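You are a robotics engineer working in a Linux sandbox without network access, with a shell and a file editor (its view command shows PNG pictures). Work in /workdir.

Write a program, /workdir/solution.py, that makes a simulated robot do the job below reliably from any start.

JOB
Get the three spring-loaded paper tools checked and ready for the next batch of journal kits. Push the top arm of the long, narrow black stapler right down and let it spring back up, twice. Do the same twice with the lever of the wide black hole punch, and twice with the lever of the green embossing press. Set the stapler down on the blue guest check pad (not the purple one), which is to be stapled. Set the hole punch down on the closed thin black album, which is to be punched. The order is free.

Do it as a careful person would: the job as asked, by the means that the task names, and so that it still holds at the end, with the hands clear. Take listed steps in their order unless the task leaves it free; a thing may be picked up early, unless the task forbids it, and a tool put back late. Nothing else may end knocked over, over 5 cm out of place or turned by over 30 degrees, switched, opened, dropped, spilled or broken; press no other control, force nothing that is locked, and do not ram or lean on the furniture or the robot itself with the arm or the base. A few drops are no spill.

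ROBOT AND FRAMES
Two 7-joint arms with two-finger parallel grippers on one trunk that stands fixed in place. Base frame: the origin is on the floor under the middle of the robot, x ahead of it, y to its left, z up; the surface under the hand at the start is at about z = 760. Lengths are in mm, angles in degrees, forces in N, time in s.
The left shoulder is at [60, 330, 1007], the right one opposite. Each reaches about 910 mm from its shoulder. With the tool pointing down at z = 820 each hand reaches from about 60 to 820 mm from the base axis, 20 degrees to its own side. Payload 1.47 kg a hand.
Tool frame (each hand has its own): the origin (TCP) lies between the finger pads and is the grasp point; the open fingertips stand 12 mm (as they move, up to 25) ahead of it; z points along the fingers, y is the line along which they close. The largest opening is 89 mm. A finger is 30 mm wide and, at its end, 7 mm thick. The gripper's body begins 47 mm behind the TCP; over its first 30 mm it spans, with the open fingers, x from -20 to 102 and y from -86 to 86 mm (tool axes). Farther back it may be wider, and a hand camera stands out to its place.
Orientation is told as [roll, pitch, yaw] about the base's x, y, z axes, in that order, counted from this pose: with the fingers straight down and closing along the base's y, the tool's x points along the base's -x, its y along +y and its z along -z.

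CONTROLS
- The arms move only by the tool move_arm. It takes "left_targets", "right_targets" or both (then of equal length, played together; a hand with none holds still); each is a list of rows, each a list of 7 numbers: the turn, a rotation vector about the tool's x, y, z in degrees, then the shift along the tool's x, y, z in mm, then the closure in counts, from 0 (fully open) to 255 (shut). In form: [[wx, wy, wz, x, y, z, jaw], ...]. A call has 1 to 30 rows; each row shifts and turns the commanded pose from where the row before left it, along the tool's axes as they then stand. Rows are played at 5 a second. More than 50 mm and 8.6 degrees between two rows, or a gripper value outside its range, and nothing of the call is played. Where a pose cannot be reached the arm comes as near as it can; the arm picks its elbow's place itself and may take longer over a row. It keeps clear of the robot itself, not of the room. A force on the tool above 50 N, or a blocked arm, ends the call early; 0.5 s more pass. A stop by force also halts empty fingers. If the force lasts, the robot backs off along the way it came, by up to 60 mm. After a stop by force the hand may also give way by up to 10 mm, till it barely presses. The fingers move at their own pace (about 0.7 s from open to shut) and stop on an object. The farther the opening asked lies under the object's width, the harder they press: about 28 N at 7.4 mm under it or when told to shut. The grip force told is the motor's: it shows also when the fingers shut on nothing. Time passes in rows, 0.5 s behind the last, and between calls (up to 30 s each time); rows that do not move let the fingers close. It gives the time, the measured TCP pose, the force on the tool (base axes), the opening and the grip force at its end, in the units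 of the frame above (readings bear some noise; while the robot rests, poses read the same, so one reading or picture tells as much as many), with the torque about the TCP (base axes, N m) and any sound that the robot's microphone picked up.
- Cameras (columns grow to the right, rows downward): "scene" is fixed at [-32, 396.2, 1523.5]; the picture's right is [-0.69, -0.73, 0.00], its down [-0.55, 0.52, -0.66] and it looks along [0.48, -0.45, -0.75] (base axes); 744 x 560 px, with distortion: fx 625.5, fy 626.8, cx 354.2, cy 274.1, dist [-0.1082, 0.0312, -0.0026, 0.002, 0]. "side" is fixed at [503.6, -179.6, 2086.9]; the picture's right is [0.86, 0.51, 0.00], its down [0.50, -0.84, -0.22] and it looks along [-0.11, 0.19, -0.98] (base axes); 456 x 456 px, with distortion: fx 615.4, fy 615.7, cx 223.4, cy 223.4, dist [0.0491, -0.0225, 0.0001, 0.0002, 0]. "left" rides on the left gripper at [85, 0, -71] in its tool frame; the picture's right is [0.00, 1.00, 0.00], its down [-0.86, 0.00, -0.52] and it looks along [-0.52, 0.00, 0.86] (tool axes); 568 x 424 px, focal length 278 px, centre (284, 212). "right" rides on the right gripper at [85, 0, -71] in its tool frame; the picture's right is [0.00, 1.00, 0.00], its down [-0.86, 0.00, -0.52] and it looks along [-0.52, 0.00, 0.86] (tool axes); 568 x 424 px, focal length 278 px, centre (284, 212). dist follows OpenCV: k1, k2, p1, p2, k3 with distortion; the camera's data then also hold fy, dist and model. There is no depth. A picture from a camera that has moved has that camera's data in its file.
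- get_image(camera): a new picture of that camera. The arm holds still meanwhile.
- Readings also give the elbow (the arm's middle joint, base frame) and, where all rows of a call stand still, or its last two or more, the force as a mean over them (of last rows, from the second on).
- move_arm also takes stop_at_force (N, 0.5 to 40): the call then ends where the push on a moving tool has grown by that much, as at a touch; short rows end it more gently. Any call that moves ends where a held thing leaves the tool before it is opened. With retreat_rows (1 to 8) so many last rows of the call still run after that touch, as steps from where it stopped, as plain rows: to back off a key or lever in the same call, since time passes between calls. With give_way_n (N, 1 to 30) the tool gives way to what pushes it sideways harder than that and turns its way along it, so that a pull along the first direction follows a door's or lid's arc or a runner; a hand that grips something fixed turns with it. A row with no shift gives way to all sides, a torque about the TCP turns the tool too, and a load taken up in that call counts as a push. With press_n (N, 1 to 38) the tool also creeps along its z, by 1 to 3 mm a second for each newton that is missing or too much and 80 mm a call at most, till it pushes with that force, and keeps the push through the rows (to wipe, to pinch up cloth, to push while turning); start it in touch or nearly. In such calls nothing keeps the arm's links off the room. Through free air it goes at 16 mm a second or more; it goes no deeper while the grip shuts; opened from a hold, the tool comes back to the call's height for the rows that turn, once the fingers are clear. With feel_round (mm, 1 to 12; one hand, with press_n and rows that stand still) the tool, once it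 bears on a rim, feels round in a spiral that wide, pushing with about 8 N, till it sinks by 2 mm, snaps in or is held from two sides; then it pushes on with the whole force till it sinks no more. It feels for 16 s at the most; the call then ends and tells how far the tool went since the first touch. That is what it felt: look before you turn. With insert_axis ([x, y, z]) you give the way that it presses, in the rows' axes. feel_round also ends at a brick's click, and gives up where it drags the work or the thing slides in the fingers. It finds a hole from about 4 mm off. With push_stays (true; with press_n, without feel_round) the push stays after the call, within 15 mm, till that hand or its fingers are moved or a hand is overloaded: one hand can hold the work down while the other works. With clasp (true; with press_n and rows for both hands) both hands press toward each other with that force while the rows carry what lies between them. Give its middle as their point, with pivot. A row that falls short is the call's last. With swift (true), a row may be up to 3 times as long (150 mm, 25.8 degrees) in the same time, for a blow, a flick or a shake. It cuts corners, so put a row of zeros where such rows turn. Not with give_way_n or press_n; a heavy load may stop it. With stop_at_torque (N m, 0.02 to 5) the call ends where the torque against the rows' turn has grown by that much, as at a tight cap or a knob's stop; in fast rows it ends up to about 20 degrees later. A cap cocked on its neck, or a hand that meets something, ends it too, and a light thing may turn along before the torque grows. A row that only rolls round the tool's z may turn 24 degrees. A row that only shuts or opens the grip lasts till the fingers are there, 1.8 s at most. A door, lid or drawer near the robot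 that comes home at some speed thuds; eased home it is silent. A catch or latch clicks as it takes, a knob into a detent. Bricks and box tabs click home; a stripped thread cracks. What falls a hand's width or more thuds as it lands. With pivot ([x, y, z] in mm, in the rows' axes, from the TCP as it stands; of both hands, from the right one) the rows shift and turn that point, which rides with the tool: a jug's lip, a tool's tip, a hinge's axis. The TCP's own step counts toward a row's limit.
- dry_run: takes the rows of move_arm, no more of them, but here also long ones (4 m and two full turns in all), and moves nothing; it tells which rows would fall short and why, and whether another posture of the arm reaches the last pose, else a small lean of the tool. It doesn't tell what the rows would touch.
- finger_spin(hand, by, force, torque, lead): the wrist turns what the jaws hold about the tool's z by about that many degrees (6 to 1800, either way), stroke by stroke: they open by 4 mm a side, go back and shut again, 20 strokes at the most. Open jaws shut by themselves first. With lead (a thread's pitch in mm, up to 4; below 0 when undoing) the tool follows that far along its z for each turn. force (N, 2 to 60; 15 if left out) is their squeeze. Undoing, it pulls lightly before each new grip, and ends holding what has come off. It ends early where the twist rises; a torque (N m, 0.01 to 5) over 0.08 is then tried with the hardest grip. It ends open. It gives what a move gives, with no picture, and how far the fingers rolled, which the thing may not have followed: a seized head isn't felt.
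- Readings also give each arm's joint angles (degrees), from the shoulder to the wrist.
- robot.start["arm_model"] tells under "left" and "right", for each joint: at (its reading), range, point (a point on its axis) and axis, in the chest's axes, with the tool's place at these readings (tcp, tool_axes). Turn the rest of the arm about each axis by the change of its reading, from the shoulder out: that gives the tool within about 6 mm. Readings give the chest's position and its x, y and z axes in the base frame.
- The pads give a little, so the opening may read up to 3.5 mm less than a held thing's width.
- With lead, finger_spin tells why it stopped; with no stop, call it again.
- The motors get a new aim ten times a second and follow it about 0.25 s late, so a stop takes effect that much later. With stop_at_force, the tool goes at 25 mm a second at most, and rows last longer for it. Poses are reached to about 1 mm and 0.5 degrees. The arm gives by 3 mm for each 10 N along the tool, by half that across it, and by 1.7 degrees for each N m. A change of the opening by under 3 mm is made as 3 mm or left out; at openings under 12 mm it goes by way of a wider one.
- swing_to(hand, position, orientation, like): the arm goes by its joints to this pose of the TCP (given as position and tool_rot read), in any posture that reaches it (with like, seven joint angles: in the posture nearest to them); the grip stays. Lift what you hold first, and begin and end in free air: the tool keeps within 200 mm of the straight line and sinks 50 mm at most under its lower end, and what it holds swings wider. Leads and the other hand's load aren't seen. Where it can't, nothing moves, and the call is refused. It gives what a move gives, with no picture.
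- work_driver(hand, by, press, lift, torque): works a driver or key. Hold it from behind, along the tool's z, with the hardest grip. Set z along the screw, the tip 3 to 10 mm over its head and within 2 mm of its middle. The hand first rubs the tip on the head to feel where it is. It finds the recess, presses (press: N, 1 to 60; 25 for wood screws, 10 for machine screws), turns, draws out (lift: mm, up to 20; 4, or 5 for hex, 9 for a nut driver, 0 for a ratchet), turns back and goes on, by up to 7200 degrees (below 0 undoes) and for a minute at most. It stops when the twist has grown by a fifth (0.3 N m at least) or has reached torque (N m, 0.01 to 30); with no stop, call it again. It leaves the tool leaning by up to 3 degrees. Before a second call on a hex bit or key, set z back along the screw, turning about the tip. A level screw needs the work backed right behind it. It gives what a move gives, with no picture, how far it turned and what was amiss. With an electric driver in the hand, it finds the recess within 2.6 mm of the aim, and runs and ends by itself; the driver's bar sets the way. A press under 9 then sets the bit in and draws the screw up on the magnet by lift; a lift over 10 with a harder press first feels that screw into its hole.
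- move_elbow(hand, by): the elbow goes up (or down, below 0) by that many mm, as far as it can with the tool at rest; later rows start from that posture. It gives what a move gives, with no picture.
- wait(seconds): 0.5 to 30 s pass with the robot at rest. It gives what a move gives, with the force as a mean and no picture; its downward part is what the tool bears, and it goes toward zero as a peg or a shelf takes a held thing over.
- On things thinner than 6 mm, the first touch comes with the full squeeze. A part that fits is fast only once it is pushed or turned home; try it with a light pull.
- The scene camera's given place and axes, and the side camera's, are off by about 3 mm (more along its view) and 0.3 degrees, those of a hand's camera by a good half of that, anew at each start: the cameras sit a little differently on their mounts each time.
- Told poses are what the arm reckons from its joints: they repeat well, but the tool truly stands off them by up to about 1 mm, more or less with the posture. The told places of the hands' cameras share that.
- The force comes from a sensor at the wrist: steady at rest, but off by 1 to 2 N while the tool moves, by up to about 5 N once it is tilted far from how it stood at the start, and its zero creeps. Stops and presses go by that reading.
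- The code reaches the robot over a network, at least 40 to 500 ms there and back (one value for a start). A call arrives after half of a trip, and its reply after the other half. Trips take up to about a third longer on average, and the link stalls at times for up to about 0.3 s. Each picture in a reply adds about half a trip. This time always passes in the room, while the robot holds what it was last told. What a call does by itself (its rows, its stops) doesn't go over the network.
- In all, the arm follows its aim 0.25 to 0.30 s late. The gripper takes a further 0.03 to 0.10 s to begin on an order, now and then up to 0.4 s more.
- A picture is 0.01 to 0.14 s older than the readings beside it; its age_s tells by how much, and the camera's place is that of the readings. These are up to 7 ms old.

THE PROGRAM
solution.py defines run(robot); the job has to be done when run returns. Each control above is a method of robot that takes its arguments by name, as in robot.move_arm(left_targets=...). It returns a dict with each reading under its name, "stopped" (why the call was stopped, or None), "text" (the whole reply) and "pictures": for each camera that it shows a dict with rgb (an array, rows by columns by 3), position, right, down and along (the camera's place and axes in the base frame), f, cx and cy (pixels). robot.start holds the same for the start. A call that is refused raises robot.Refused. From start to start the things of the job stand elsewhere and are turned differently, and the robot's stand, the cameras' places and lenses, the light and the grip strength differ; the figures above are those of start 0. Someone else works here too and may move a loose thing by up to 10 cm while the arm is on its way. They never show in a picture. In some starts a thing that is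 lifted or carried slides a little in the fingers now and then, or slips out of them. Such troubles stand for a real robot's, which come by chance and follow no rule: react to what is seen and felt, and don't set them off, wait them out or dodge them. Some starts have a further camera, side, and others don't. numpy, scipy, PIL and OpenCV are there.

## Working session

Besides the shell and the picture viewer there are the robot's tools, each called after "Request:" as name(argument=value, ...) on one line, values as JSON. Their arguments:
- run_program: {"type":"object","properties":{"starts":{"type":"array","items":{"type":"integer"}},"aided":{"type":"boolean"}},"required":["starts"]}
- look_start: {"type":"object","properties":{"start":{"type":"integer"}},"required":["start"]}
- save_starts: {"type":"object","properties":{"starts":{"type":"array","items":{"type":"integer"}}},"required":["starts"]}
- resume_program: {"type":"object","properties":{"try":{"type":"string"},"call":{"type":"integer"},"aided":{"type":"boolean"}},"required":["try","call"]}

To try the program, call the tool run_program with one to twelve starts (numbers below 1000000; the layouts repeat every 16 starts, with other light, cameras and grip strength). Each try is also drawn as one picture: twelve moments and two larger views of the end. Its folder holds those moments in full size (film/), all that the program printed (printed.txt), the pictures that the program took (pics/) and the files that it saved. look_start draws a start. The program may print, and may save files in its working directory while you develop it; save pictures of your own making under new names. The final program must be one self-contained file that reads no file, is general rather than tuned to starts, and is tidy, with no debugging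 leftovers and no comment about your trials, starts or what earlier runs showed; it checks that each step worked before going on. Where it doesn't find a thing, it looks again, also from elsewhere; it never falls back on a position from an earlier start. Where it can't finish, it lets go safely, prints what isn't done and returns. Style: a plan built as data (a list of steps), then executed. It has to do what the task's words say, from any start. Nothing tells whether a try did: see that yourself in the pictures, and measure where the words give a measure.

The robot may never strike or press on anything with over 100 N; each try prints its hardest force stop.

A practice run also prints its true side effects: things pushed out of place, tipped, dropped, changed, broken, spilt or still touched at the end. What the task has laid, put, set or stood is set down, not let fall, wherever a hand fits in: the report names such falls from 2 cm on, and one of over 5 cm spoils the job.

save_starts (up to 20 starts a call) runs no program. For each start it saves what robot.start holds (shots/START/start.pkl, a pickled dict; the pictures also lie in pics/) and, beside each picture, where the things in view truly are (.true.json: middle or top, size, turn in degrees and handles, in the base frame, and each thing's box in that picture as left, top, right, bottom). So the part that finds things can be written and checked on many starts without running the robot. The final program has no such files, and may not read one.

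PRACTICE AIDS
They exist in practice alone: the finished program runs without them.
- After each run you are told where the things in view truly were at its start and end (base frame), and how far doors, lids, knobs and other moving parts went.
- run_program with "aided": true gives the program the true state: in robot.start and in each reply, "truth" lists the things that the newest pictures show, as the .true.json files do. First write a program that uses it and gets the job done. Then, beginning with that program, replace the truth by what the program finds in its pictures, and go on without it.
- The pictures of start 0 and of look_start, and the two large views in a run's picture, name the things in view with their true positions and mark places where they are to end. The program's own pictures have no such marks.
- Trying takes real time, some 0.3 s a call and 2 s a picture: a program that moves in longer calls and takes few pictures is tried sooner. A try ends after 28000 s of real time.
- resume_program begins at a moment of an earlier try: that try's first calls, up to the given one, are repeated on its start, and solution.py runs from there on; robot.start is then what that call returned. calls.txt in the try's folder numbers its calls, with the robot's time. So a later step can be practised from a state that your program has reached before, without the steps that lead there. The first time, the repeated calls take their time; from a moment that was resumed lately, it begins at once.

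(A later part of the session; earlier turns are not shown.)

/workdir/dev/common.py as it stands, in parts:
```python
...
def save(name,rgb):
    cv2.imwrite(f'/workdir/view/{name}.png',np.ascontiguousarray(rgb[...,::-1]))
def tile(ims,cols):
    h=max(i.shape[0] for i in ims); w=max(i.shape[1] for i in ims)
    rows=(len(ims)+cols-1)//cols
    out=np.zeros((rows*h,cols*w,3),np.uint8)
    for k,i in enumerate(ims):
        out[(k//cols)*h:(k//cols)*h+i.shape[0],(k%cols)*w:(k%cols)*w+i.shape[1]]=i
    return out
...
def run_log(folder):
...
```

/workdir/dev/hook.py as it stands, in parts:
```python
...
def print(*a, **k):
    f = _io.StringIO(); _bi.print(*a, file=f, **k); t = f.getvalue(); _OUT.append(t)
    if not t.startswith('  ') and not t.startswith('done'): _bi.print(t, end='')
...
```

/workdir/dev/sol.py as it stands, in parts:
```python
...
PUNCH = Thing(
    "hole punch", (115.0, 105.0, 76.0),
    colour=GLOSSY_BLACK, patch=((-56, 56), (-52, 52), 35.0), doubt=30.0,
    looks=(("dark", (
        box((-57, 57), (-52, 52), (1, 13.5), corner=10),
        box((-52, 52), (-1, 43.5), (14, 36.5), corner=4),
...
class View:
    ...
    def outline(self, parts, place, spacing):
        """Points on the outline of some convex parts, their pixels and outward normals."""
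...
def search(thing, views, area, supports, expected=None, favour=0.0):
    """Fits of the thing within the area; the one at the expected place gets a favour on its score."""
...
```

Request:
run_program(starts=[17,18,26,28,19,21], aided=true)

```text
start 17: the program ran to its end; ended at 310 s after 164 calls; force stops 0; side effects: none; picture: runs/013_start17/film.png
truly, at the start (base frame, mm): stapler arm middle [635.0, 115.0, 801.0], turned to -0.0 degrees (shut 0.0, open 9.0); hole punch lever middle [487.0, -198.0, 818.0], turned to -0.0 degrees (shut 0.0, open 16.0); embossing press lever middle [568.0, -330.0, 808.0], turned to -13.0 degrees (shut -13.0, open 0.0); stapler middle [636.0, 114.0, 776.0], turned 156.0 degrees; guest check pad middle [830.0, -47.0, 771.0], turned -126.0 degrees; hole punch middle [497.0, -195.0, 779.0], turned -73.0 degrees; black album middle [776.0, -184.0, 766.0], turned 88.0 degrees; embossing press middle [585.0, -330.0, 781.0], turned -90.0 degrees; kraft backing card middle [775.0, -385.0, 760.0], turned -92.0 degrees; black album cover middle [776.0, -181.0, 771.0], turned to -0.0 degrees (shut 0.0, open 178.0); framed journal card middle [775.0, -530.0, 760.0], turned -2.0 degrees; order card middle [900.0, -385.0, 760.0], turned -88.0 degrees
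truly, at the end (base frame, mm): stapler arm middle [832.0, -46.0, 815.0], turned to -0.0 degrees (shut 0.0, open 9.0); hole punch lever middle [777.0, -185.0, 830.0], turned to -0.0 degrees (shut 0.0, open 16.0); embossing press lever middle [568.0, -330.0, 808.0], turned to -13.0 degrees (shut -13.0, open 0.0); stapler middle [833.0, -46.0, 790.0], turned 144.0 degrees; guest check pad middle [830.0, -47.0, 770.0], turned -126.0 degrees; hole punch middle [787.0, -185.0, 791.0], turned -93.0 degrees; black album middle [776.0, -184.0, 766.0], turned 88.0 degrees; embossing press middle [585.0, -330.0, 781.0], turned -90.0 degrees
truly, parts that move: stapler arm turns from 0 (shut) to 9 (open) degrees: -0 at the start, -0 to 9 on the way, -0 at the end; hole punch lever turns from 0 (shut) to 16 (open) degrees: -0 at the start, -0 to 16 on the way, -0 at the end; embossing press lever turns from -13 (shut) to 0 (open) degrees: -13 at the start, -13 to 0 on the way, -13 at the end; black album cover turns from 0 (shut) to 178 (open) degrees: -0 at the start, -0 to -0 on the way, -0 at the end; top check of the blue pad turns from 0 (shut) to 170 (open) degrees: -0 at the start, -0 to -0 on the way, -0 at the end; top check of the purple pad turns from 0 (shut) to 170 (open) degrees: -0 at the start, -0 to -0 on the way, -0 at the end
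set the hole punch on the black album: the hole punch is not to be seen from above

start 18: the program ran to its end; ended at 272 s after 152 calls; force stops 0; side effects: none; picture: runs/013_start18/film.png
truly, at the start (base frame, mm): stapler arm middle [358.0, 225.0, 801.0], turned to -0.0 degrees (shut 0.0, open 9.0); hole punch lever middle [354.0, 63.0, 818.0], turned to -0.0 degrees (shut 0.0, open 16.0); embossing press lever middle [418.0, -180.0, 808.0], turned to -13.0 degrees (shut -13.0, open 0.0); stapler middle [359.0, 226.0, 776.0], turned -126.0 degrees; guest check pad middle [680.0, 103.0, 771.0], turned -126.0 degrees; hole punch middle [352.0, 73.0, 779.0], turned 10.0 degrees; black album middle [812.0, -72.0, 766.0], turned -79.0 degrees; embossing press middle [435.0, -180.0, 781.0], turned -90.0 degrees; sleigh envelope middle [654.0, 326.0, 765.0], turned -113.0 degrees; top check of the blue pad middle [675.0, 106.0, 774.0], turned to -0.0 degrees (shut 0.0, open 170.0); top check of the purple pad middle [683.0, 107.0, 767.0], turned to -0.0 degrees (shut 0.0, open 170.0); teddy bear envelope middle [693.0, 318.0, 766.0], turned -113.0 degrees; guest check pad middle [688.0, 105.0, 764.0], turned -115.0 degrees; grey receipt card middle [674.0, 413.0, 769.0], turned -92.0 degrees; cactus envelope middle [728.0, 306.0, 766.0], turned -114.0 degrees; coffee dyed paper middle [740.0, 253.0, 763.0], turned -90.0 degrees
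truly, at the end (base frame, mm): stapler arm middle [682.0, 102.0, 815.0], turned to -0.0 degrees (shut 0.0, open 9.0); hole punch lever middle [799.0, -71.0, 830.0], turned to -0.0 degrees (shut 0.0, open 16.0); embossing press lever middle [418.0, -180.0, 808.0], turned to -13.0 degrees (shut -13.0, open 0.0); stapler middle [681.0, 103.0, 790.0], turned -35.0 degrees; guest check pad middle [680.0, 103.0, 770.0], turned -126.0 degrees; hole punch middle [809.0, -69.0, 791.0], turned -79.0 degrees; black album middle [812.0, -72.0, 766.0], turned -79.0 degrees; framed journal card middle [625.0, -380.0, 760.0], turned -2.0 degrees
truly, parts that move: stapler arm turns from 0 (shut) to 9 (open) degrees: -0 at the start, -0 to 9 on the way, -0 at the end; hole punch lever turns from 0 (shut) to 16 (open) degrees: -0 at the start, -0 to 16 on the way, -0 at the end; embossing press lever turns from -13 (shut) to 0 (open) degrees: -13 at the start, -13 to 0 on the way, -13 at the end; top check of the blue pad turns from 0 (shut) to 170 (open) degrees: -0 at the start, -0 to -0 on the way, -0 at the end; top check of the purple pad turns from 0 (shut) to 170 (open) degrees: -0 at the start, -0 to -0 on the way, -0 at the end; black album cover turns from 0 (shut) to 178 (open) degrees: -0 at the start, -0 to -0 on the way, -0 at the end; red marbled book cover turns from 0 (shut) to 178 (open) degrees: -0 at the start, -0 to -0 on the way, -0 at the end; blue ink pad lid turns from 0 (shut) to 180 (open) degrees: 180 at the start, 180 to 180 on the way, 180 at the end

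start 26: the program ran to its end; ended at 268 s after 150 calls; force stops 0; side effects: none; picture: runs/013_start26/film.png
truly, at the start (base frame, mm): stapler arm middle [437.0, 422.0, 801.0], turned to -0.0 degrees (shut 0.0, open 9.0); hole punch lever middle [485.0, 124.0, 818.0], turned to -0.0 degrees (shut 0.0, open 16.0); embossing press lever middle [468.0, -180.0, 808.0], turned to -13.0 degrees (shut -13.0, open 0.0); stapler middle [437.0, 421.0, 776.0], turned 95.0 degrees; guest check pad middle [730.0, 103.0, 771.0], turned -126.0 degrees; hole punch middle [487.0, 134.0, 779.0], turned -13.0 degrees; black album middle [718.0, -75.0, 766.0], turned 92.0 degrees; embossing press middle [485.0, -180.0, 781.0], turned -90.0 degrees
truly, at the end (base frame, mm): stapler arm middle [732.0, 101.0, 815.0], turned to -0.0 degrees (shut 0.0, open 9.0); hole punch lever middle [711.0, -77.0, 830.0], turned to -0.0 degrees (shut 0.0, open 16.0); embossing press lever middle [468.0, -180.0, 808.0], turned to -13.0 degrees (shut -13.0, open 0.0); stapler middle [733.0, 100.0, 789.0], turned 145.0 degrees; guest check pad middle [730.0, 103.0, 770.0], turned -126.0 degrees; hole punch middle [722.0, -76.0, 791.0], turned -86.0 degrees; black album middle [718.0, -75.0, 766.0], turned 92.0 degrees
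truly, parts that move: stapler arm turns from 0 (shut) to 9 (open) degrees: -0 at the start, -0 to 9 on the way, -0 at the end; hole punch lever turns from 0 (shut) to 16 (open) degrees: -0 at the start, -0 to 16 on the way, -0 at the end; embossing press lever turns from -13 (shut) to 0 (open) degrees: -13 at the start, -13 to 0 on the way, -13 at the end; top check of the blue pad turns from 0 (shut) to 170 (open) degrees: -0 at the start, -0 to -0 on the way, -0 at the end; top check of the purple pad turns from 0 (shut) to 170 (open) degrees: -0 at the start, -0 to -0 on the way, -0 at the end; black album cover turns from 0 (shut) to 178 (open) degrees: -0 at the start, -0 to -0 on the way, -0 at the end

start 28: the program ran to its end; ended at 263 s after 141 calls; force stops 0; side effects: none; picture: runs/013_start28/film.png
truly, at the start (base frame, mm): stapler arm middle [372.0, 152.0, 801.0], turned to -0.0 degrees (shut 0.0, open 9.0); hole punch lever middle [487.0, -127.0, 818.0], turned to -0.0 degrees (shut 0.0, open 16.0); embossing press lever middle [467.0, -330.0, 808.0], turned to -13.0 degrees (shut -13.0, open 0.0); stapler middle [373.0, 153.0, 776.0], turned -114.0 degrees; guest check pad middle [730.0, -47.0, 771.0], turned -126.0 degrees; hole punch middle [483.0, -117.0, 779.0], turned 20.0 degrees; black album middle [652.0, -230.0, 766.0], turned -180.0 degrees; embossing press middle [485.0, -330.0, 781.0], turned -90.0 degrees; black album cover middle [648.0, -230.0, 771.0], turned to -0.0 degrees (shut 0.0, open 178.0); kraft backing card middle [675.0, -385.0, 760.0], turned -92.0 degrees
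truly, at the end (base frame, mm): stapler arm middle [732.0, -49.0, 815.0], turned to -0.0 degrees (shut 0.0, open 9.0); hole punch lever middle [648.0, -233.0, 830.0], turned to -0.0 degrees (shut 0.0, open 16.0); embossing press lever middle [468.0, -330.0, 808.0], turned to -13.0 degrees (shut -13.0, open 0.0); stapler middle [730.0, -48.0, 790.0], turned -35.0 degrees; guest check pad middle [730.0, -48.0, 770.0], turned -126.0 degrees; hole punch middle [651.0, -223.0, 791.0], turned -15.0 degrees; black album middle [652.0, -230.0, 766.0], turned -180.0 degrees; embossing press middle [485.0, -330.0, 781.0], turned -90.0 degrees
truly, parts that move: stapler arm turns from 0 (shut) to 9 (open) degrees: -0 at the start, -0 to 9 on the way, -0 at the end; hole punch lever turns from 0 (shut) to 16 (open) degrees: -0 at the start, -0 to 16 on the way, -0 at the end; embossing press lever turns from -13 (shut) to 0 (open) degrees: -13 at the start, -13 to 0 on the way, -13 at the end; black album cover turns from 0 (shut) to 178 (open) degrees: -0 at the start, -0 to -0 on the way, -0 at the end; top check of the blue pad turns from 0 (shut) to 170 (open) degrees: -0 at the start, -0 to -0 on the way, -0 at the end; top check of the purple pad turns from 0 (shut) to 170 (open) degrees: -0 at the start, -0 to -0 on the way, -0 at the end

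start 19: the program ran to its end; ended at 284 s after 149 calls; force stops 0; side effects: none; picture: runs/013_start19/film.png
truly, at the start (base frame, mm): stapler arm middle [621.0, 62.0, 801.0], turned to -0.0 degrees (shut 0.0, open 9.0); hole punch lever middle [475.0, -71.0, 818.0], turned to -0.0 degrees (shut 0.0, open 16.0); embossing press lever middle [568.0, -230.0, 808.0], turned to -13.0 degrees (shut -13.0, open 0.0); stapler middle [622.0, 61.0, 776.0], turned 132.0 degrees; guest check pad middle [830.0, 53.0, 771.0], turned -126.0 degrees; hole punch middle [472.0, -81.0, 779.0], turned 165.0 degrees; black album middle [879.0, -123.0, 766.0], turned 79.0 degrees; embossing press middle [585.0, -230.0, 781.0], turned -90.0 degrees
truly, at the end (base frame, mm): stapler arm middle [826.0, 49.0, 815.0], turned to -0.0 degrees (shut 0.0, open 9.0); hole punch lever middle [870.0, -119.0, 830.0], turned to -0.0 degrees (shut 0.0, open 16.0); embossing press lever middle [568.0, -230.0, 808.0], turned to -13.0 degrees (shut -13.0, open 0.0); stapler middle [827.0, 48.0, 789.0], turned 144.0 degrees; guest check pad middle [830.0, 53.0, 770.0], turned -126.0 degrees; hole punch middle [879.0, -124.0, 791.0], turned -116.0 degrees; black album middle [879.0, -123.0, 766.0], turned 79.0 degrees
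truly, parts that move: stapler arm turns from 0 (shut) to 9 (open) degrees: -0 at the start, -0 to 9 on the way, -0 at the end; hole punch lever turns from 0 (shut) to 16 (open) degrees: -0 at the start, -0 to 16 on the way, -0 at the end; embossing press lever turns from -13 (shut) to 0 (open) degrees: -13 at the start, -13 to 0 on the way, -13 at the end; top check of the blue pad turns from 0 (shut) to 170 (open) degrees: -0 at the start, -0 to -0 on the way, -0 at the end; top check of the purple pad turns from 0 (shut) to 170 (open) degrees: -0 at the start, -0 to -0 on the way, -0 at the end; black album cover turns from 0 (shut) to 178 (open) degrees: -0 at the start, -0 to -0 on the way, -0 at the end; red marbled book cover turns from 0 (shut) to 178 (open) degrees: -0 at the start, -0 to -0 on the way, -0 at the end

start 21: the program ran to its end; ended at 383 s after 168 calls; force stops 0; side effects: none; picture: runs/013_start21/film.png
truly, at the start (base frame, mm): stapler arm middle [340.0, 270.0, 801.0], turned to -0.0 degrees (shut 0.0, open 9.0); hole punch lever middle [426.0, -19.0, 818.0], turned to -0.0 degrees (shut 0.0, open 16.0); embossing press lever middle [417.0, -330.0, 808.0], turned to -13.0 degrees (shut -13.0, open 0.0); stapler middle [339.0, 269.0, 776.0], turned 28.0 degrees; guest check pad middle [680.0, -47.0, 771.0], turned -126.0 degrees; hole punch middle [422.0, -28.0, 779.0], turned 155.0 degrees; black album middle [637.0, -216.0, 766.0], turned 87.0 degrees; embossing press middle [435.0, -330.0, 781.0], turned -90.0 degrees; black album cover middle [637.0, -213.0, 771.0], turned to -0.0 degrees (shut 0.0, open 178.0); top check of the blue pad middle [675.0, -44.0, 774.0], turned to -0.0 degrees (shut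 0.0, open 170.0); top check of the purple pad middle [683.0, -43.0, 767.0], turned to -0.0 degrees (shut 0.0, open 170.0); guest check pad middle [688.0, -45.0, 764.0], turned -115.0 degrees; kraft backing card middle [625.0, -385.0, 760.0], turned -92.0 degrees
truly, at the end (base frame, mm): stapler arm middle [676.0, -49.0, 815.0], turned to -0.0 degrees (shut 0.0, open 9.0); hole punch lever middle [633.0, -212.0, 830.0], turned to -0.0 degrees (shut 0.0, open 16.0); embossing press lever middle [418.0, -330.0, 808.0], turned to -13.0 degrees (shut -13.0, open 0.0); stapler middle [675.0, -48.0, 790.0], turned -37.0 degrees; guest check pad middle [680.0, -47.0, 770.0], turned -126.0 degrees; hole punch middle [632.0, -222.0, 791.0], turned 176.0 degrees; black album middle [637.0, -216.0, 766.0], turned 87.0 degrees; embossing press middle [435.0, -330.0, 781.0], turned -90.0 degrees; kraft backing card middle [625.0, -385.0, 760.0], turned -92.0 degrees
truly, parts that move: stapler arm turns from 0 (shut) to 9 (open) degrees: -0 at the start, -0 to 9 on the way, -0 at the end; hole punch lever turns from 0 (shut) to 16 (open) degrees: -0 at the start, -0 to 16 on the way, -0 at the end; embossing press lever turns from -13 (shut) to 0 (open) degrees: -13 at the start, -13 to 0 on the way, -13 at the end; black album cover turns from 0 (shut) to 178 (open) degrees: -0 at the start, -0 to -0 on the way, -0 at the end; top check of the blue pad turns from 0 (shut) to 170 (open) degrees: -0 at the start, -0 to -0 on the way, -0 at the end; top check of the purple pad turns from 0 (shut) to 170 (open) degrees: -0 at the start, -0 to -0 on the way, -0 at the end; red marbled book cover turns from 0 (shut) to 178 (open) degrees: -0 at the start, -0 to -0 on the way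, -0 at the end
set the stapler on the blue guest check pad: the stapler slipped out of the fingers
```

```bash
cd /workdir; cat > dev/t_pinch.py <<'E'
import re,glob,sys,numpy as np
# summary of every carry in the runs: grip width, looks, tilt along the way, lowest foot, largest force
for f in sorted(glob.glob('/workdir/runs/*/dev.txt')):
    if not re.search(sys.argv[1],f): continue
    L=open(f).read().split('\n')
    W=lambda l:(float(re.search(r' w=([\d.-]+)',l)[1]) if ' w=' in l else None)
    M=[(i,l) for i,l in enumerate(L) if ' w=' in l]
    for k,(i,l) in enumerate(M):
        if k and ' n=3 ' in l and 4<W(l)<W(M[k-1][1])-8 and W(M[k-1][1])<80 and float(re.search(r'p=\[(.*?)\]',l)[1].split()[2])<850:
            tag='ho' if W(l)<20 or W(l)>40 else 'st'
            errs=[x.split(') ')[1].replace('err ','') for x in L[max(i-8,0):i] if 'see#' in x]
            held=[]
            for _,x in M[k:]:
                if abs(W(x)-W(l))>5: break
                held.append(x)
            t=[int(re.search(tag+r' \[.*?\] y-?\d+ t(\d+)',x)[1]) for x in held if re.search(tag+r' \[',x)]
            F=np.array([re.search(r'F=\[(.*?)\]',x)[1].split() for x in [M[k-1][1]]+held],float); F-=F[0]
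            print(f.split('/')[-2],tag,l.split()[2],'w%.1f..%.1f'%(W(l),W(held[-1])),'tilt',''.join(str(min(v,9)) for v in t),'Fclose',F[1].round(1),'side %.1f'%np.hypot(*F[2:,:2].T).max() if len(F)>2 else '',' | '.join(errs))
E
python dev/t_pinch.py 013; grep -n -B8 -A12 "not to be seen" runs/013_start17/dev.txt | cut -c1-200;  grep -n -B8 -A40 "slipped" runs/013_start21/dev.txt | cut -c1-200
```

```text
013_start17 ho r w9.2..9.6 tilt 1111111111111100 Fclose [0.  0.1 0.2] side 1.6 0.43/0.30 -3.8,0.3,0.8 | 0.51/0.41 -2.3,-1.6,0.0 | 0.76/0.43 -1.8,-1.2,-0.3
013_start17 st l w35.6..35.6 tilt 22222222222222 Fclose [0.2 1.9 0.3] side 0.3 0.72/0.62 -1.5,-2.0,1.1 | 0.70/0.51 -1.8,-2.0,0.8 | 0.87/0.65 -1.8,-1.3,1.1
013_start18 st l w35.1..35.1 tilt 2222222222222211 Fclose [ 0.1 -0.5  0.7] side 0.6 1.02/0.87 -2.8,0.1,0.8 | 0.88/0.71 -3.1,-0.5,0.2 | 0.95/0.72 -3.1,-0.2,0.7
013_start18 ho r w9.2..9.2 tilt 111111111111111111100 Fclose [ 0.1 -0.3  0. ] side 1.7 0.63/0.32 2.3,0.5,-1.1 | 0.82/0.50 1.8,1.8,-0.8 | 0.88/0.47 2.4,0.5,0.1
013_start19 st l w35.6..35.6 tilt 0000000000000 Fclose [-0.3  0.   0.7] side 0.4 0.96/0.84 0.1,0.8,-0.0 | 0.83/0.71 0.6,0.8,-0.8 | 0.92/0.75 0.6,-0.4,-0.3
013_start19 ho r w9.2..9.2 tilt 1111100000111100 Fclose [0.1 0.  0. ] side 1.7 0.87/0.32 2.8,3.0,0.1 | 0.93/0.51 2.4,1.5,0.1 | 0.76/0.54 2.4,2.3,-0.2
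013_start21 ho l w9.3..9.3 tilt 111111111111110 Fclose [ 0.5 -0.4  0.1] side 1.7 0.83/0.31 5.0,3.5,-0.2 | 0.90/0.53 3.9,2.3,-0.2 | 0.79/0.54 3.9,2.0,-0.7
013_start21 st r w35.1..35.1 tilt 1111 Fclose [-0.2  0.   0.1] side 0.3 0.91/0.79 2.4,-0.8,0.5 | 0.76/0.60 2.7,-0.5,0.5 | 0.88/0.65 2.0,-1.2,-0.2
013_start21 st l w35.1..35.1 tilt 0000000211111 Fclose [-0.1  0.1  0.3] side 0.7 0.85/0.70 2.8,2.7,0.4 | 0.70/0.57 3.3,2.7,-1.6 | 0.73/0.60 3.1,2.4,-1.3
013_start26 st l w35.1..35.1 tilt 00100000100000000 Fclose [-0.2  0.1  0.6] side 0.6 0.96/0.87 0.9,3.1,-0.0 | 0.80/0.68 0.6,3.1,-0.0 | 0.82/0.70 0.6,3.6,-0.0
013_start26 ho r w9.2..9.2 tilt 1111111111111110 Fclose [-0.1  0.  -0.1] side 1.5 0.54/0.27 -3.2,-0.6,-3.1 | 0.62/0.41 -3.7,0.9,-1.8 | 0.57/0.30 -2.9,-0.8,-2.6
013_start28 st l w35.3..35.3 tilt 000021112111111 Fclose [-0.1 -0.3  0.3] side 2.6 0.96/0.87 -0.1,-1.8,0.2 | 0.91/0.77 -0.6,-1.8,0.2 | 0.92/0.76 -0.3,-2.1,0.2
013_start28 ho r w9.7..9.7 tilt 00111111110 Fclose [-0.4 -0.5  0.1] side 1.1 0.63/0.21 7.4,-3.8,-1.1 | 0.83/0.48 5.9,-5.2,0.4 | 0.60/0.38 6.7,-6.0,-0.3
56-  see#19 black alb v4 (783,-186,760,88) 0.97/0.41 err 6.6,-1.8,-0.4
57-  see#19 blue gues v4 (835,-49,768,-125) 0.77/0.59 err 4.8,-2.0,0.8
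58-  see#19 embossing v4 (586,-332,760,-89) 0.64/0.36 err 0.9,-1.8,1.1
59-  see#19 hole punc v4 (500,-199,760,-73) 0.79/0.53 err 1.8,-4.3,0.4
60-  see#19 stapler v4 (634,112,760,156) 0.79/0.62 err -1.7,-2.3,0.3
61-   146.9 swing r n=0 p=[ 422.4 -180.   980.1] F=[-0.3 -0.7  0.2] T=[0.04, -0.03, 0.1] w=88.8 [ 38.  -8.  21. 151. -81.  82.  42.]  
62-   148.5 move_ r n=3 p=[ 423.1 -179.9  980.2] F=[ 0.1 -0.3  0.2] T=[0.03, -0.02, 0.04] w=32.4   
63-  see#20 hole punc v1 (494,-195,760,-73) 0.41/0.30 err -3.5,0.2,0.4
64:set the hole punch on the black album: the hole punch is not to be seen from above
65-   152.7 swing r n=0 p=[ 379.9 -449.9 1130.2] F=[ 0.4 -0.3  0.4] T=[-0.02, 0.02, 0.06] w=32.4 [ -46.  -27.  -10.  133.   54.   94. -111.]  
66-   154.3 move_ r n=3 p=[ 379.9 -450.2 1129.9] F=[ 0.4 -0.2  0.5] T=[-0.05, 0.03, 0.06] w=88.8   
67-  see#24 black alb v4 (783,-186,760,88) 0.97/0.41 err 6.6,-1.8,-0.4
68-  see#24 blue gues v4 (832,-46,768,-125) 0.77/0.59 err 1.6,0.8,0.8
69-  see#24 embossing v4 (586,-332,760,-89) 0.63/0.36 err 0.9,-1.8,1.1
70-  see#24 stapler v4 (634,112,760,156) 0.79/0.62 err -1.7,-2.3,0.3
71-   161.2 swing l n=0 p=[ 344.9  189.9 1139.8] F=[ 0.1 -0.2 -0.1] T=[0.03, 0.01, 0.01] w=88.4 [ 44. -56.  -1. 144. -29.  66.  49.]  
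72-   165.2 swing r n=0 p=[ 345.1 -189.9 1139.9] F=[ 0.1 -0.5 -0.3] T=[0.07, -0.05, 0.05] w=88.8 [ 44. -56.  -1. 144. -29.  66.  49.]  
73-   169.5 swing r n=0 p=[ 380.1 -450.1 1129.5] F=[ 0.3 -0.1  0.3] T=[-0.02, 0.0, 0.04] w=88.8 [ -46.  -27.  -11.  133.   54.   94. -111.]  
74-   173.5 swing l n=0 p=[ 380.2  450.2 1130.1] F=[ 0.2  0.  -0.3] T=[-0.04, 0.0, -0.03] w=88.4 [ -43.  -27.  -12.  133.   54.   93. -110.]  
75-  see#30 hole punc v6 (498,-196,760,-74) 0.70/0.53 err -0.1,-1.5,-0.5
76-   186.4 swing r n=0 p=[ 421.2 -175.7  979.4] F=[ 0.  -0.4  0.1] T=[0.02, -0.04, 0.06] w=88.8 [ 39.  -7.  21. 150. -80.  83.  42.]  
105-   272.2 move_ r n=6 p=[340.3 268.1 804. ] F=[ 0.2  0.4 -0.3] T=[-0.05, 0.0, 0.0] w=72.9    | st [340. 270. 776.] y28 t0 f760
106-   274.1 move_ r n=3 p=[340.  268.5 804.3] F=[ 0.   0.4 -0.2] T=[-0.06, -0.03, 0.01] w=35.1    | st [340. 269. 776.] y28 t1 f760
107-   276.4 move_ r n=4 p=[340.5 268.  825.7] F=[ 0.2  0.4 -2.4] T=[-0.07, 0.02, 0.0] w=35.1    | st [340. 268. 798.] y28 t1 f781
108-   279.2 move_ r n=5 p=[354.8 253.5 838. ] F=[ 0.3  0.5 -2.7] T=[-0.08, 0.02, -0.01] w=35.1    | st [355. 254. 810.] y25 t1 f794
109-   282.4 move_ r n=5 p=[385.  224.6 838.1] F=[ 0.   0.6 -2.8] T=[-0.09, -0.02, -0.03] w=35.1    | st [385. 225. 810.] y19 t1 f794
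110-   285.5 move_ r n=5 p=[415.8 196.9 842.2] F=[0.4 1.  2. ] T=[-0.06, -0.04, -0.03] w=0.0  stopped in row 5 (right hand): the force on the tool changed by as much as was asked; the commanded pose n
111-   287.7 move_ r n=3 p=[414.5 197.3 839.8] F=[ 0.5  0.2 -0.4] T=[-0.03, 0.03, 0.01] w=72.3    | st [420. 197. 776.] y14 t0 f760
112-   292.1 move_ r n=3 p=[388.3 190.3 924.4] F=[ 0.1  0.5 -0.6] T=[-0.07, -0.02, -0.02] w=72.3   
113:set the stapler on the blue guest check pad: the stapler slipped out of the fingers
114-   293.6 move_ r n=3 p=[389.3 189.8 978. ] F=[ 0.3  0.8 -0.1] T=[-0.12, 0.01, -0.04] w=72.3   
115-   298.1 swing r n=0 p=[ 379.9 -449.9 1130.3] F=[ 0.2  0.2 -0.6] T=[0.03, -0.05, 0.03] w=72.3 [ -47.  -27.  -10.  133.   54.   94. -111.]  
116-   299.9 move_ r n=3 p=[ 380.1 -450.  1130.3] F=[ 0.1  0.2 -0.6] T=[0.02, -0.06, 0.01] w=88.5   
117-  see#41 black alb v4 (635,-222,760,86) 1.07/0.23 err -2.5,-6.2,-0.6
118-  see#41 blue gues v4 (677,-52,768,-126) 0.77/0.51 err -3.2,-4.8,-0.3
119-  see#41 embossing v4 (436,-329,760,-89) 0.55/0.31 err 0.8,1.4,0.8
120-  see#41 hole punc v4 (635,-222,772,177) 0.51/0.28 err 3.1,-0.5,0.9
121-  see#41 stapler v4 (421,197,760,14) 0.71/0.61 err 0.8,-0.0,0.4
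122-   310.7 swing l n=0 p=[397.3 190.8 980. ] F=[ 0.6  0.  -0.7] T=[0.0, 0.04, -0.01] w=88.8 [ 31. -35.  -0. 152. -24.  46.  59.]  
123-   312.4 move_ l n=3 p=[397.4 191.2 980. ] F=[ 0.7  0.5 -0.3] T=[-0.07, 0.07, -0.04] w=71.7   
124-  see#42 stapler v1 (423,200,760,14) 0.85/0.70 err 2.8,2.7,0.4
125-   315.1 move_ l n=3 p=[398.9 194.1 909.9] F=[ 1.1  0.  -0.9] T=[0.0, 0.11, 0.0] w=71.7   
126-  see#43 stapler v1 (423,200,760,12) 0.70/0.57 err 3.3,2.7,-1.6
127-   318.3 move_ l n=2 p=[399.9 194.9 868.9] F=[ 1.2 -0.3 -0.5] T=[0.04, 0.13, 0.02] w=71.7    | st [420. 197. 776.] y14 t0 f760
128-  see#44 stapler v1 (423,199,760,13) 0.73/0.60 err 3.1,2.4,-1.3
129-   323.5 move_ l n=6 p=[418.8 199.  803.9] F=[ 1.  -0.1 -0.1] T=[0.0, 0.12, 0.0] w=71.7    | st [420. 197. 776.] y14 t0 f760
130-   325.4 move_ l n=3 p=[418.8 198.9 804.2] F=[0.9 0.  0.2] T=[0.01, 0.11, -0.05] w=35.1    | st [419. 199. 776.] y13 t0 f760
131-   327.8 move_ l n=4 p=[419.3 198.6 825.9] F=[ 1.3 -0.1 -2.7] T=[0.01, 0.17, 0.01] w=35.1    | st [420. 199. 798.] y13 t0 f782
132-   330.5 move_ l n=5 p=[433.8 184.2 837.6] F=[ 1.4  0.4 -2.5] T=[-0.06, 0.2, -0.02] w=35.1    | st [434. 184. 809.] y12 t0 f793
133-   333.7 move_ l n=5 p=[463.6 156.2 837.4] F=[ 0.5  0.3 -2.7] T=[-0.05, 0.08, -0.03] w=35.1    | st [464. 156. 809.] y6 t0 f793
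134-   336.9 move_ l n=5 p=[493.3 127.  837.9] F=[ 0.9 -0.3 -2.4] T=[0.03, 0.14, 0.0] w=35.1    | st [494. 126. 810.] y0 t0 f793
135-   340.2 move_ l n=5 p=[523.7  97.7 837.3] F=[ 0.9  0.2 -2.1] T=[-0.04, 0.16, -0.04] w=35.1    | st [524.  97. 809.] y-6 t0 f793
136-   343.5 move_ l n=5 p=[554.3  68.6 837.7] F=[ 1.1 -0.3 -2.1] T=[0.04, 0.19, -0.02] w=35.1    | st [555.  68. 810.] y-12 t0 f793
137-  see#48 blue gues v4 (682,-46,768,-126) 0.70/0.48 err 1.5,0.8,-0.1
138-   349.6 move_ l n=5 p=[584.1  39.7 837.6] F=[ 1.3 -0.1 -2.3] T=[0.0, 0.21, -0.05] w=35.1    | st [584.  39. 806.] y-18 t2 f787
139-   352.8 move_ l n=5 p=[614.6  10.7 837. ] F=[ 1.2 -0.6 -1.8] T=[0.09, 0.22, -0.02] w=35.1    | st [614.  10. 805.] y-24 t1 f787
140-   356.1 move_ l n=5 p=[644.4 -18.1 837.3] F=[ 1.4 -0.5 -1.6] T=[0.1, 0.25, -0.04] w=35.1    | st [644. -19. 805.] y-30 t1 f787
141-   359.3 move_ l n=5 p=[674.9 -47.3 836.8] F=[ 1.3 -0.4 -2. ] T=[0.08, 0.22, -0.04] w=35.1    | st [674. -48. 805.] y-36 t1 f787
142-  see#52 blue gues v4 (678,-54,768,-127) 0.41/0.38 err -2.0,-6.5,-0.8
143-   364.3 move_ l n=4 p=[675.4 -47.9 822.6] F=[ 1.7 -0.3  0.7] T=[0.03, 0.11, -0.04] w=35.1    | st [675. -49. 791.] y-36 t1 f773
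144-   365.9 move_ l n=4 p=[675.3 -47.5 821.8] F=[ 1.1 -0.4  3.7] T=[-0.04, -0.1, -0.04] w=35.1    | st [675. -49. 790.] y-36 t1 f773
145-   368.8 move_ l n=3 p=[675.2 -47.2 822.1] F=[ 1.1 -0.6  0.7] T=[0.1, 0.2, -0.03] w=72.9    | st [675. -48. 790.] y-37 t1 f773
146-   373.3 move_ l n=3 p=[653.4 -31.6 903.4] F=[ 1.5 -0.3  0.6] T=[0.06, 0.25, -0.06] w=72.9   
147-   375.1 move_ l n=4 p=[654.2 -31.5 979.9] F=[ 1.2 -0.6  0.1] T=[0.09, 0.19, -0.04] w=72.9   
148-   378.6 swing l n=0 p=[ 379.6  450.4 1131.1] F=[ 2.8 -1.   0.8] T=[0.14, 0.27, -0.21] w=72.9 [ -44.  -28.  -12.  133.   54.   93. -110.]  
149-   380.4 move_ l n=3 p=[ 379.9  450.2 1130.8] F=[ 2.7 -1.1  0.7] T=[0.14, 0.26, -0.2] w=88.8   
150-  see#56 black alb v4 (635,-222,760,86) 1.08/0.22 err -2.5,-6.2,-0.6
151-  see#56 blue gues v4 (676,-52,768,-126) 0.57/0.35 err -4.2,-5.2,-0.4
152-  see#56 embossing v4 (436,-329,760,-89) 0.55/0.31 err 0.8,1.4,0.8
153-  see#56 hole punc v4 (635,-222,772,177) 0.49/0.28 err 3.1,-0.5,0.9
```

```bash
cd /workdir; cat dev/t_look.py; grep -n "see#.*hole.* v1" runs/013_start17/dev.txt runs/013_start26/dev.txt runs/013_start28/dev.txt | cut -c1-140
```

```text
import sys; sys.path.insert(0,'/workdir/dev')
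from common import *
from sol import *
th=globals()[sys.argv[1]]; ims=[]
for a in sys.argv[2:]:
  r,ks=a.split(':'); get,n=run_log(r)
  for k in map(int,ks.split(',')):
    v,rgb,T,c=get(k if k>0 else n+k); t=T[th.name]; f=improve(th,improve(th,t,[v],3).place,[v],1.2)
    ims.append(overlay(v,rgb,th,f.place,zoom=3,half=100))
    cv2.putText(ims[-1],f'{r[9:]}#{k} {c} {f.score:.2f}',(5,20),0,.55,(255,255,0),2)
save('a',tile(ims,5))
runs/013_start17/dev.txt:28:  see#10 hole punc v1 (499,-198,760,-73) 0.71/0.38 err 2.0,-2.8,-0.1
runs/013_start17/dev.txt:31:  see#11 hole punc v1 (498,-196,760,-72) 0.89/0.47 err 0.8,-0.8,0.7
runs/013_start17/dev.txt:35:  see#12 hole punc v1 (498,-196,760,-73) 0.83/0.47 err 0.8,-0.8,-0.3
runs/013_start17/dev.txt:63:  see#20 hole punc v1 (494,-195,760,-73) 0.41/0.30 err -3.5,0.2,0.4
runs/013_start17/dev.txt:78:  see#31 hole punc v1 (494,-195,760,-72) 0.43/0.30 err -3.8,0.3,0.8
runs/013_start17/dev.txt:80:  see#32 hole punc v1 (496,-197,760,-73) 0.51/0.41 err -2.3,-1.6,0.0
runs/013_start17/dev.txt:82:  see#33 hole punc v1 (496,-196,760,-73) 0.76/0.43 err -1.8,-1.2,-0.3
runs/013_start26/dev.txt:25:  see#10 hole punc v1 (485,134,760,-14) 0.67/0.31 err -1.6,-0.5,-0.5
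runs/013_start26/dev.txt:28:  see#11 hole punc v1 (485,135,760,-13) 0.83/0.37 err -1.6,1.1,-0.3
runs/013_start26/dev.txt:33:  see#12 hole punc v1 (486,135,760,-14) 0.83/0.37 err -1.1,1.4,-0.7
runs/013_start26/dev.txt:102:  see#35 hole punc v1 (485,133,760,-16) 0.54/0.27 err -3.2,-0.6,-3.1
runs/013_start26/dev.txt:104:  see#36 hole punc v1 (484,135,760,-15) 0.62/0.41 err -3.7,0.9,-1.8
runs/013_start26/dev.txt:106:  see#37 hole punc v1 (485,133,760,-16) 0.57/0.30 err -2.9,-0.8,-2.6
runs/013_start28/dev.txt:26:  see#10 hole punc v1 (483,-118,760,20) 0.75/0.35 err 0.4,-0.8,0.3
runs/013_start28/dev.txt:29:  see#11 hole punc v1 (483,-119,760,19) 0.90/0.35 err 0.4,-2.3,-0.8
runs/013_start28/dev.txt:34:  see#12 hole punc v1 (483,-119,760,19) 0.84/0.37 err 0.4,-2.0,-0.7
runs/013_start28/dev.txt:98:  see#35 hole punc v1 (490,-120,760,19) 0.63/0.21 err 7.4,-3.8,-1.1
runs/013_start28/dev.txt:100:  see#36 hole punc v1 (489,-121,760,20) 0.83/0.48 err 5.9,-5.2,0.4
runs/013_start28/dev.txt:102:  see#37 hole punc v1 (490,-122,760,20) 0.60/0.38 err 6.7,-6.0,-0.3
```

```bash
cd /workdir; OMP_NUM_THREADS=1 python - <<'E'
import sys; sys.path.insert(0,'dev')
from common import *
from sol import *
ims=[]
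for r,ks in (('013_start17',(31,32,33)),('013_start26',(35,36,37)),('013_start28',(35,36,37))):
    get,n=run_log(r)
    for k in ks:
        v,rgb,T,c=get(k); t=T['hole punch']
        im=(255*((rgb*(0.6+0.4*v.clear[...,None]))/255.)**.7).astype(np.uint8).copy()
        for p in v.outline(PUNCH.shape,t,5)[1]: cv2.circle(im,tuple(int(round(x)) for x in p),1,(255,0,0),-1)
        ims.append(cv2.resize(im,None,fx=.8,fy=.8,interpolation=cv2.INTER_AREA))
save('a',tile(ims,3))
E
```

```text
(no output)
```

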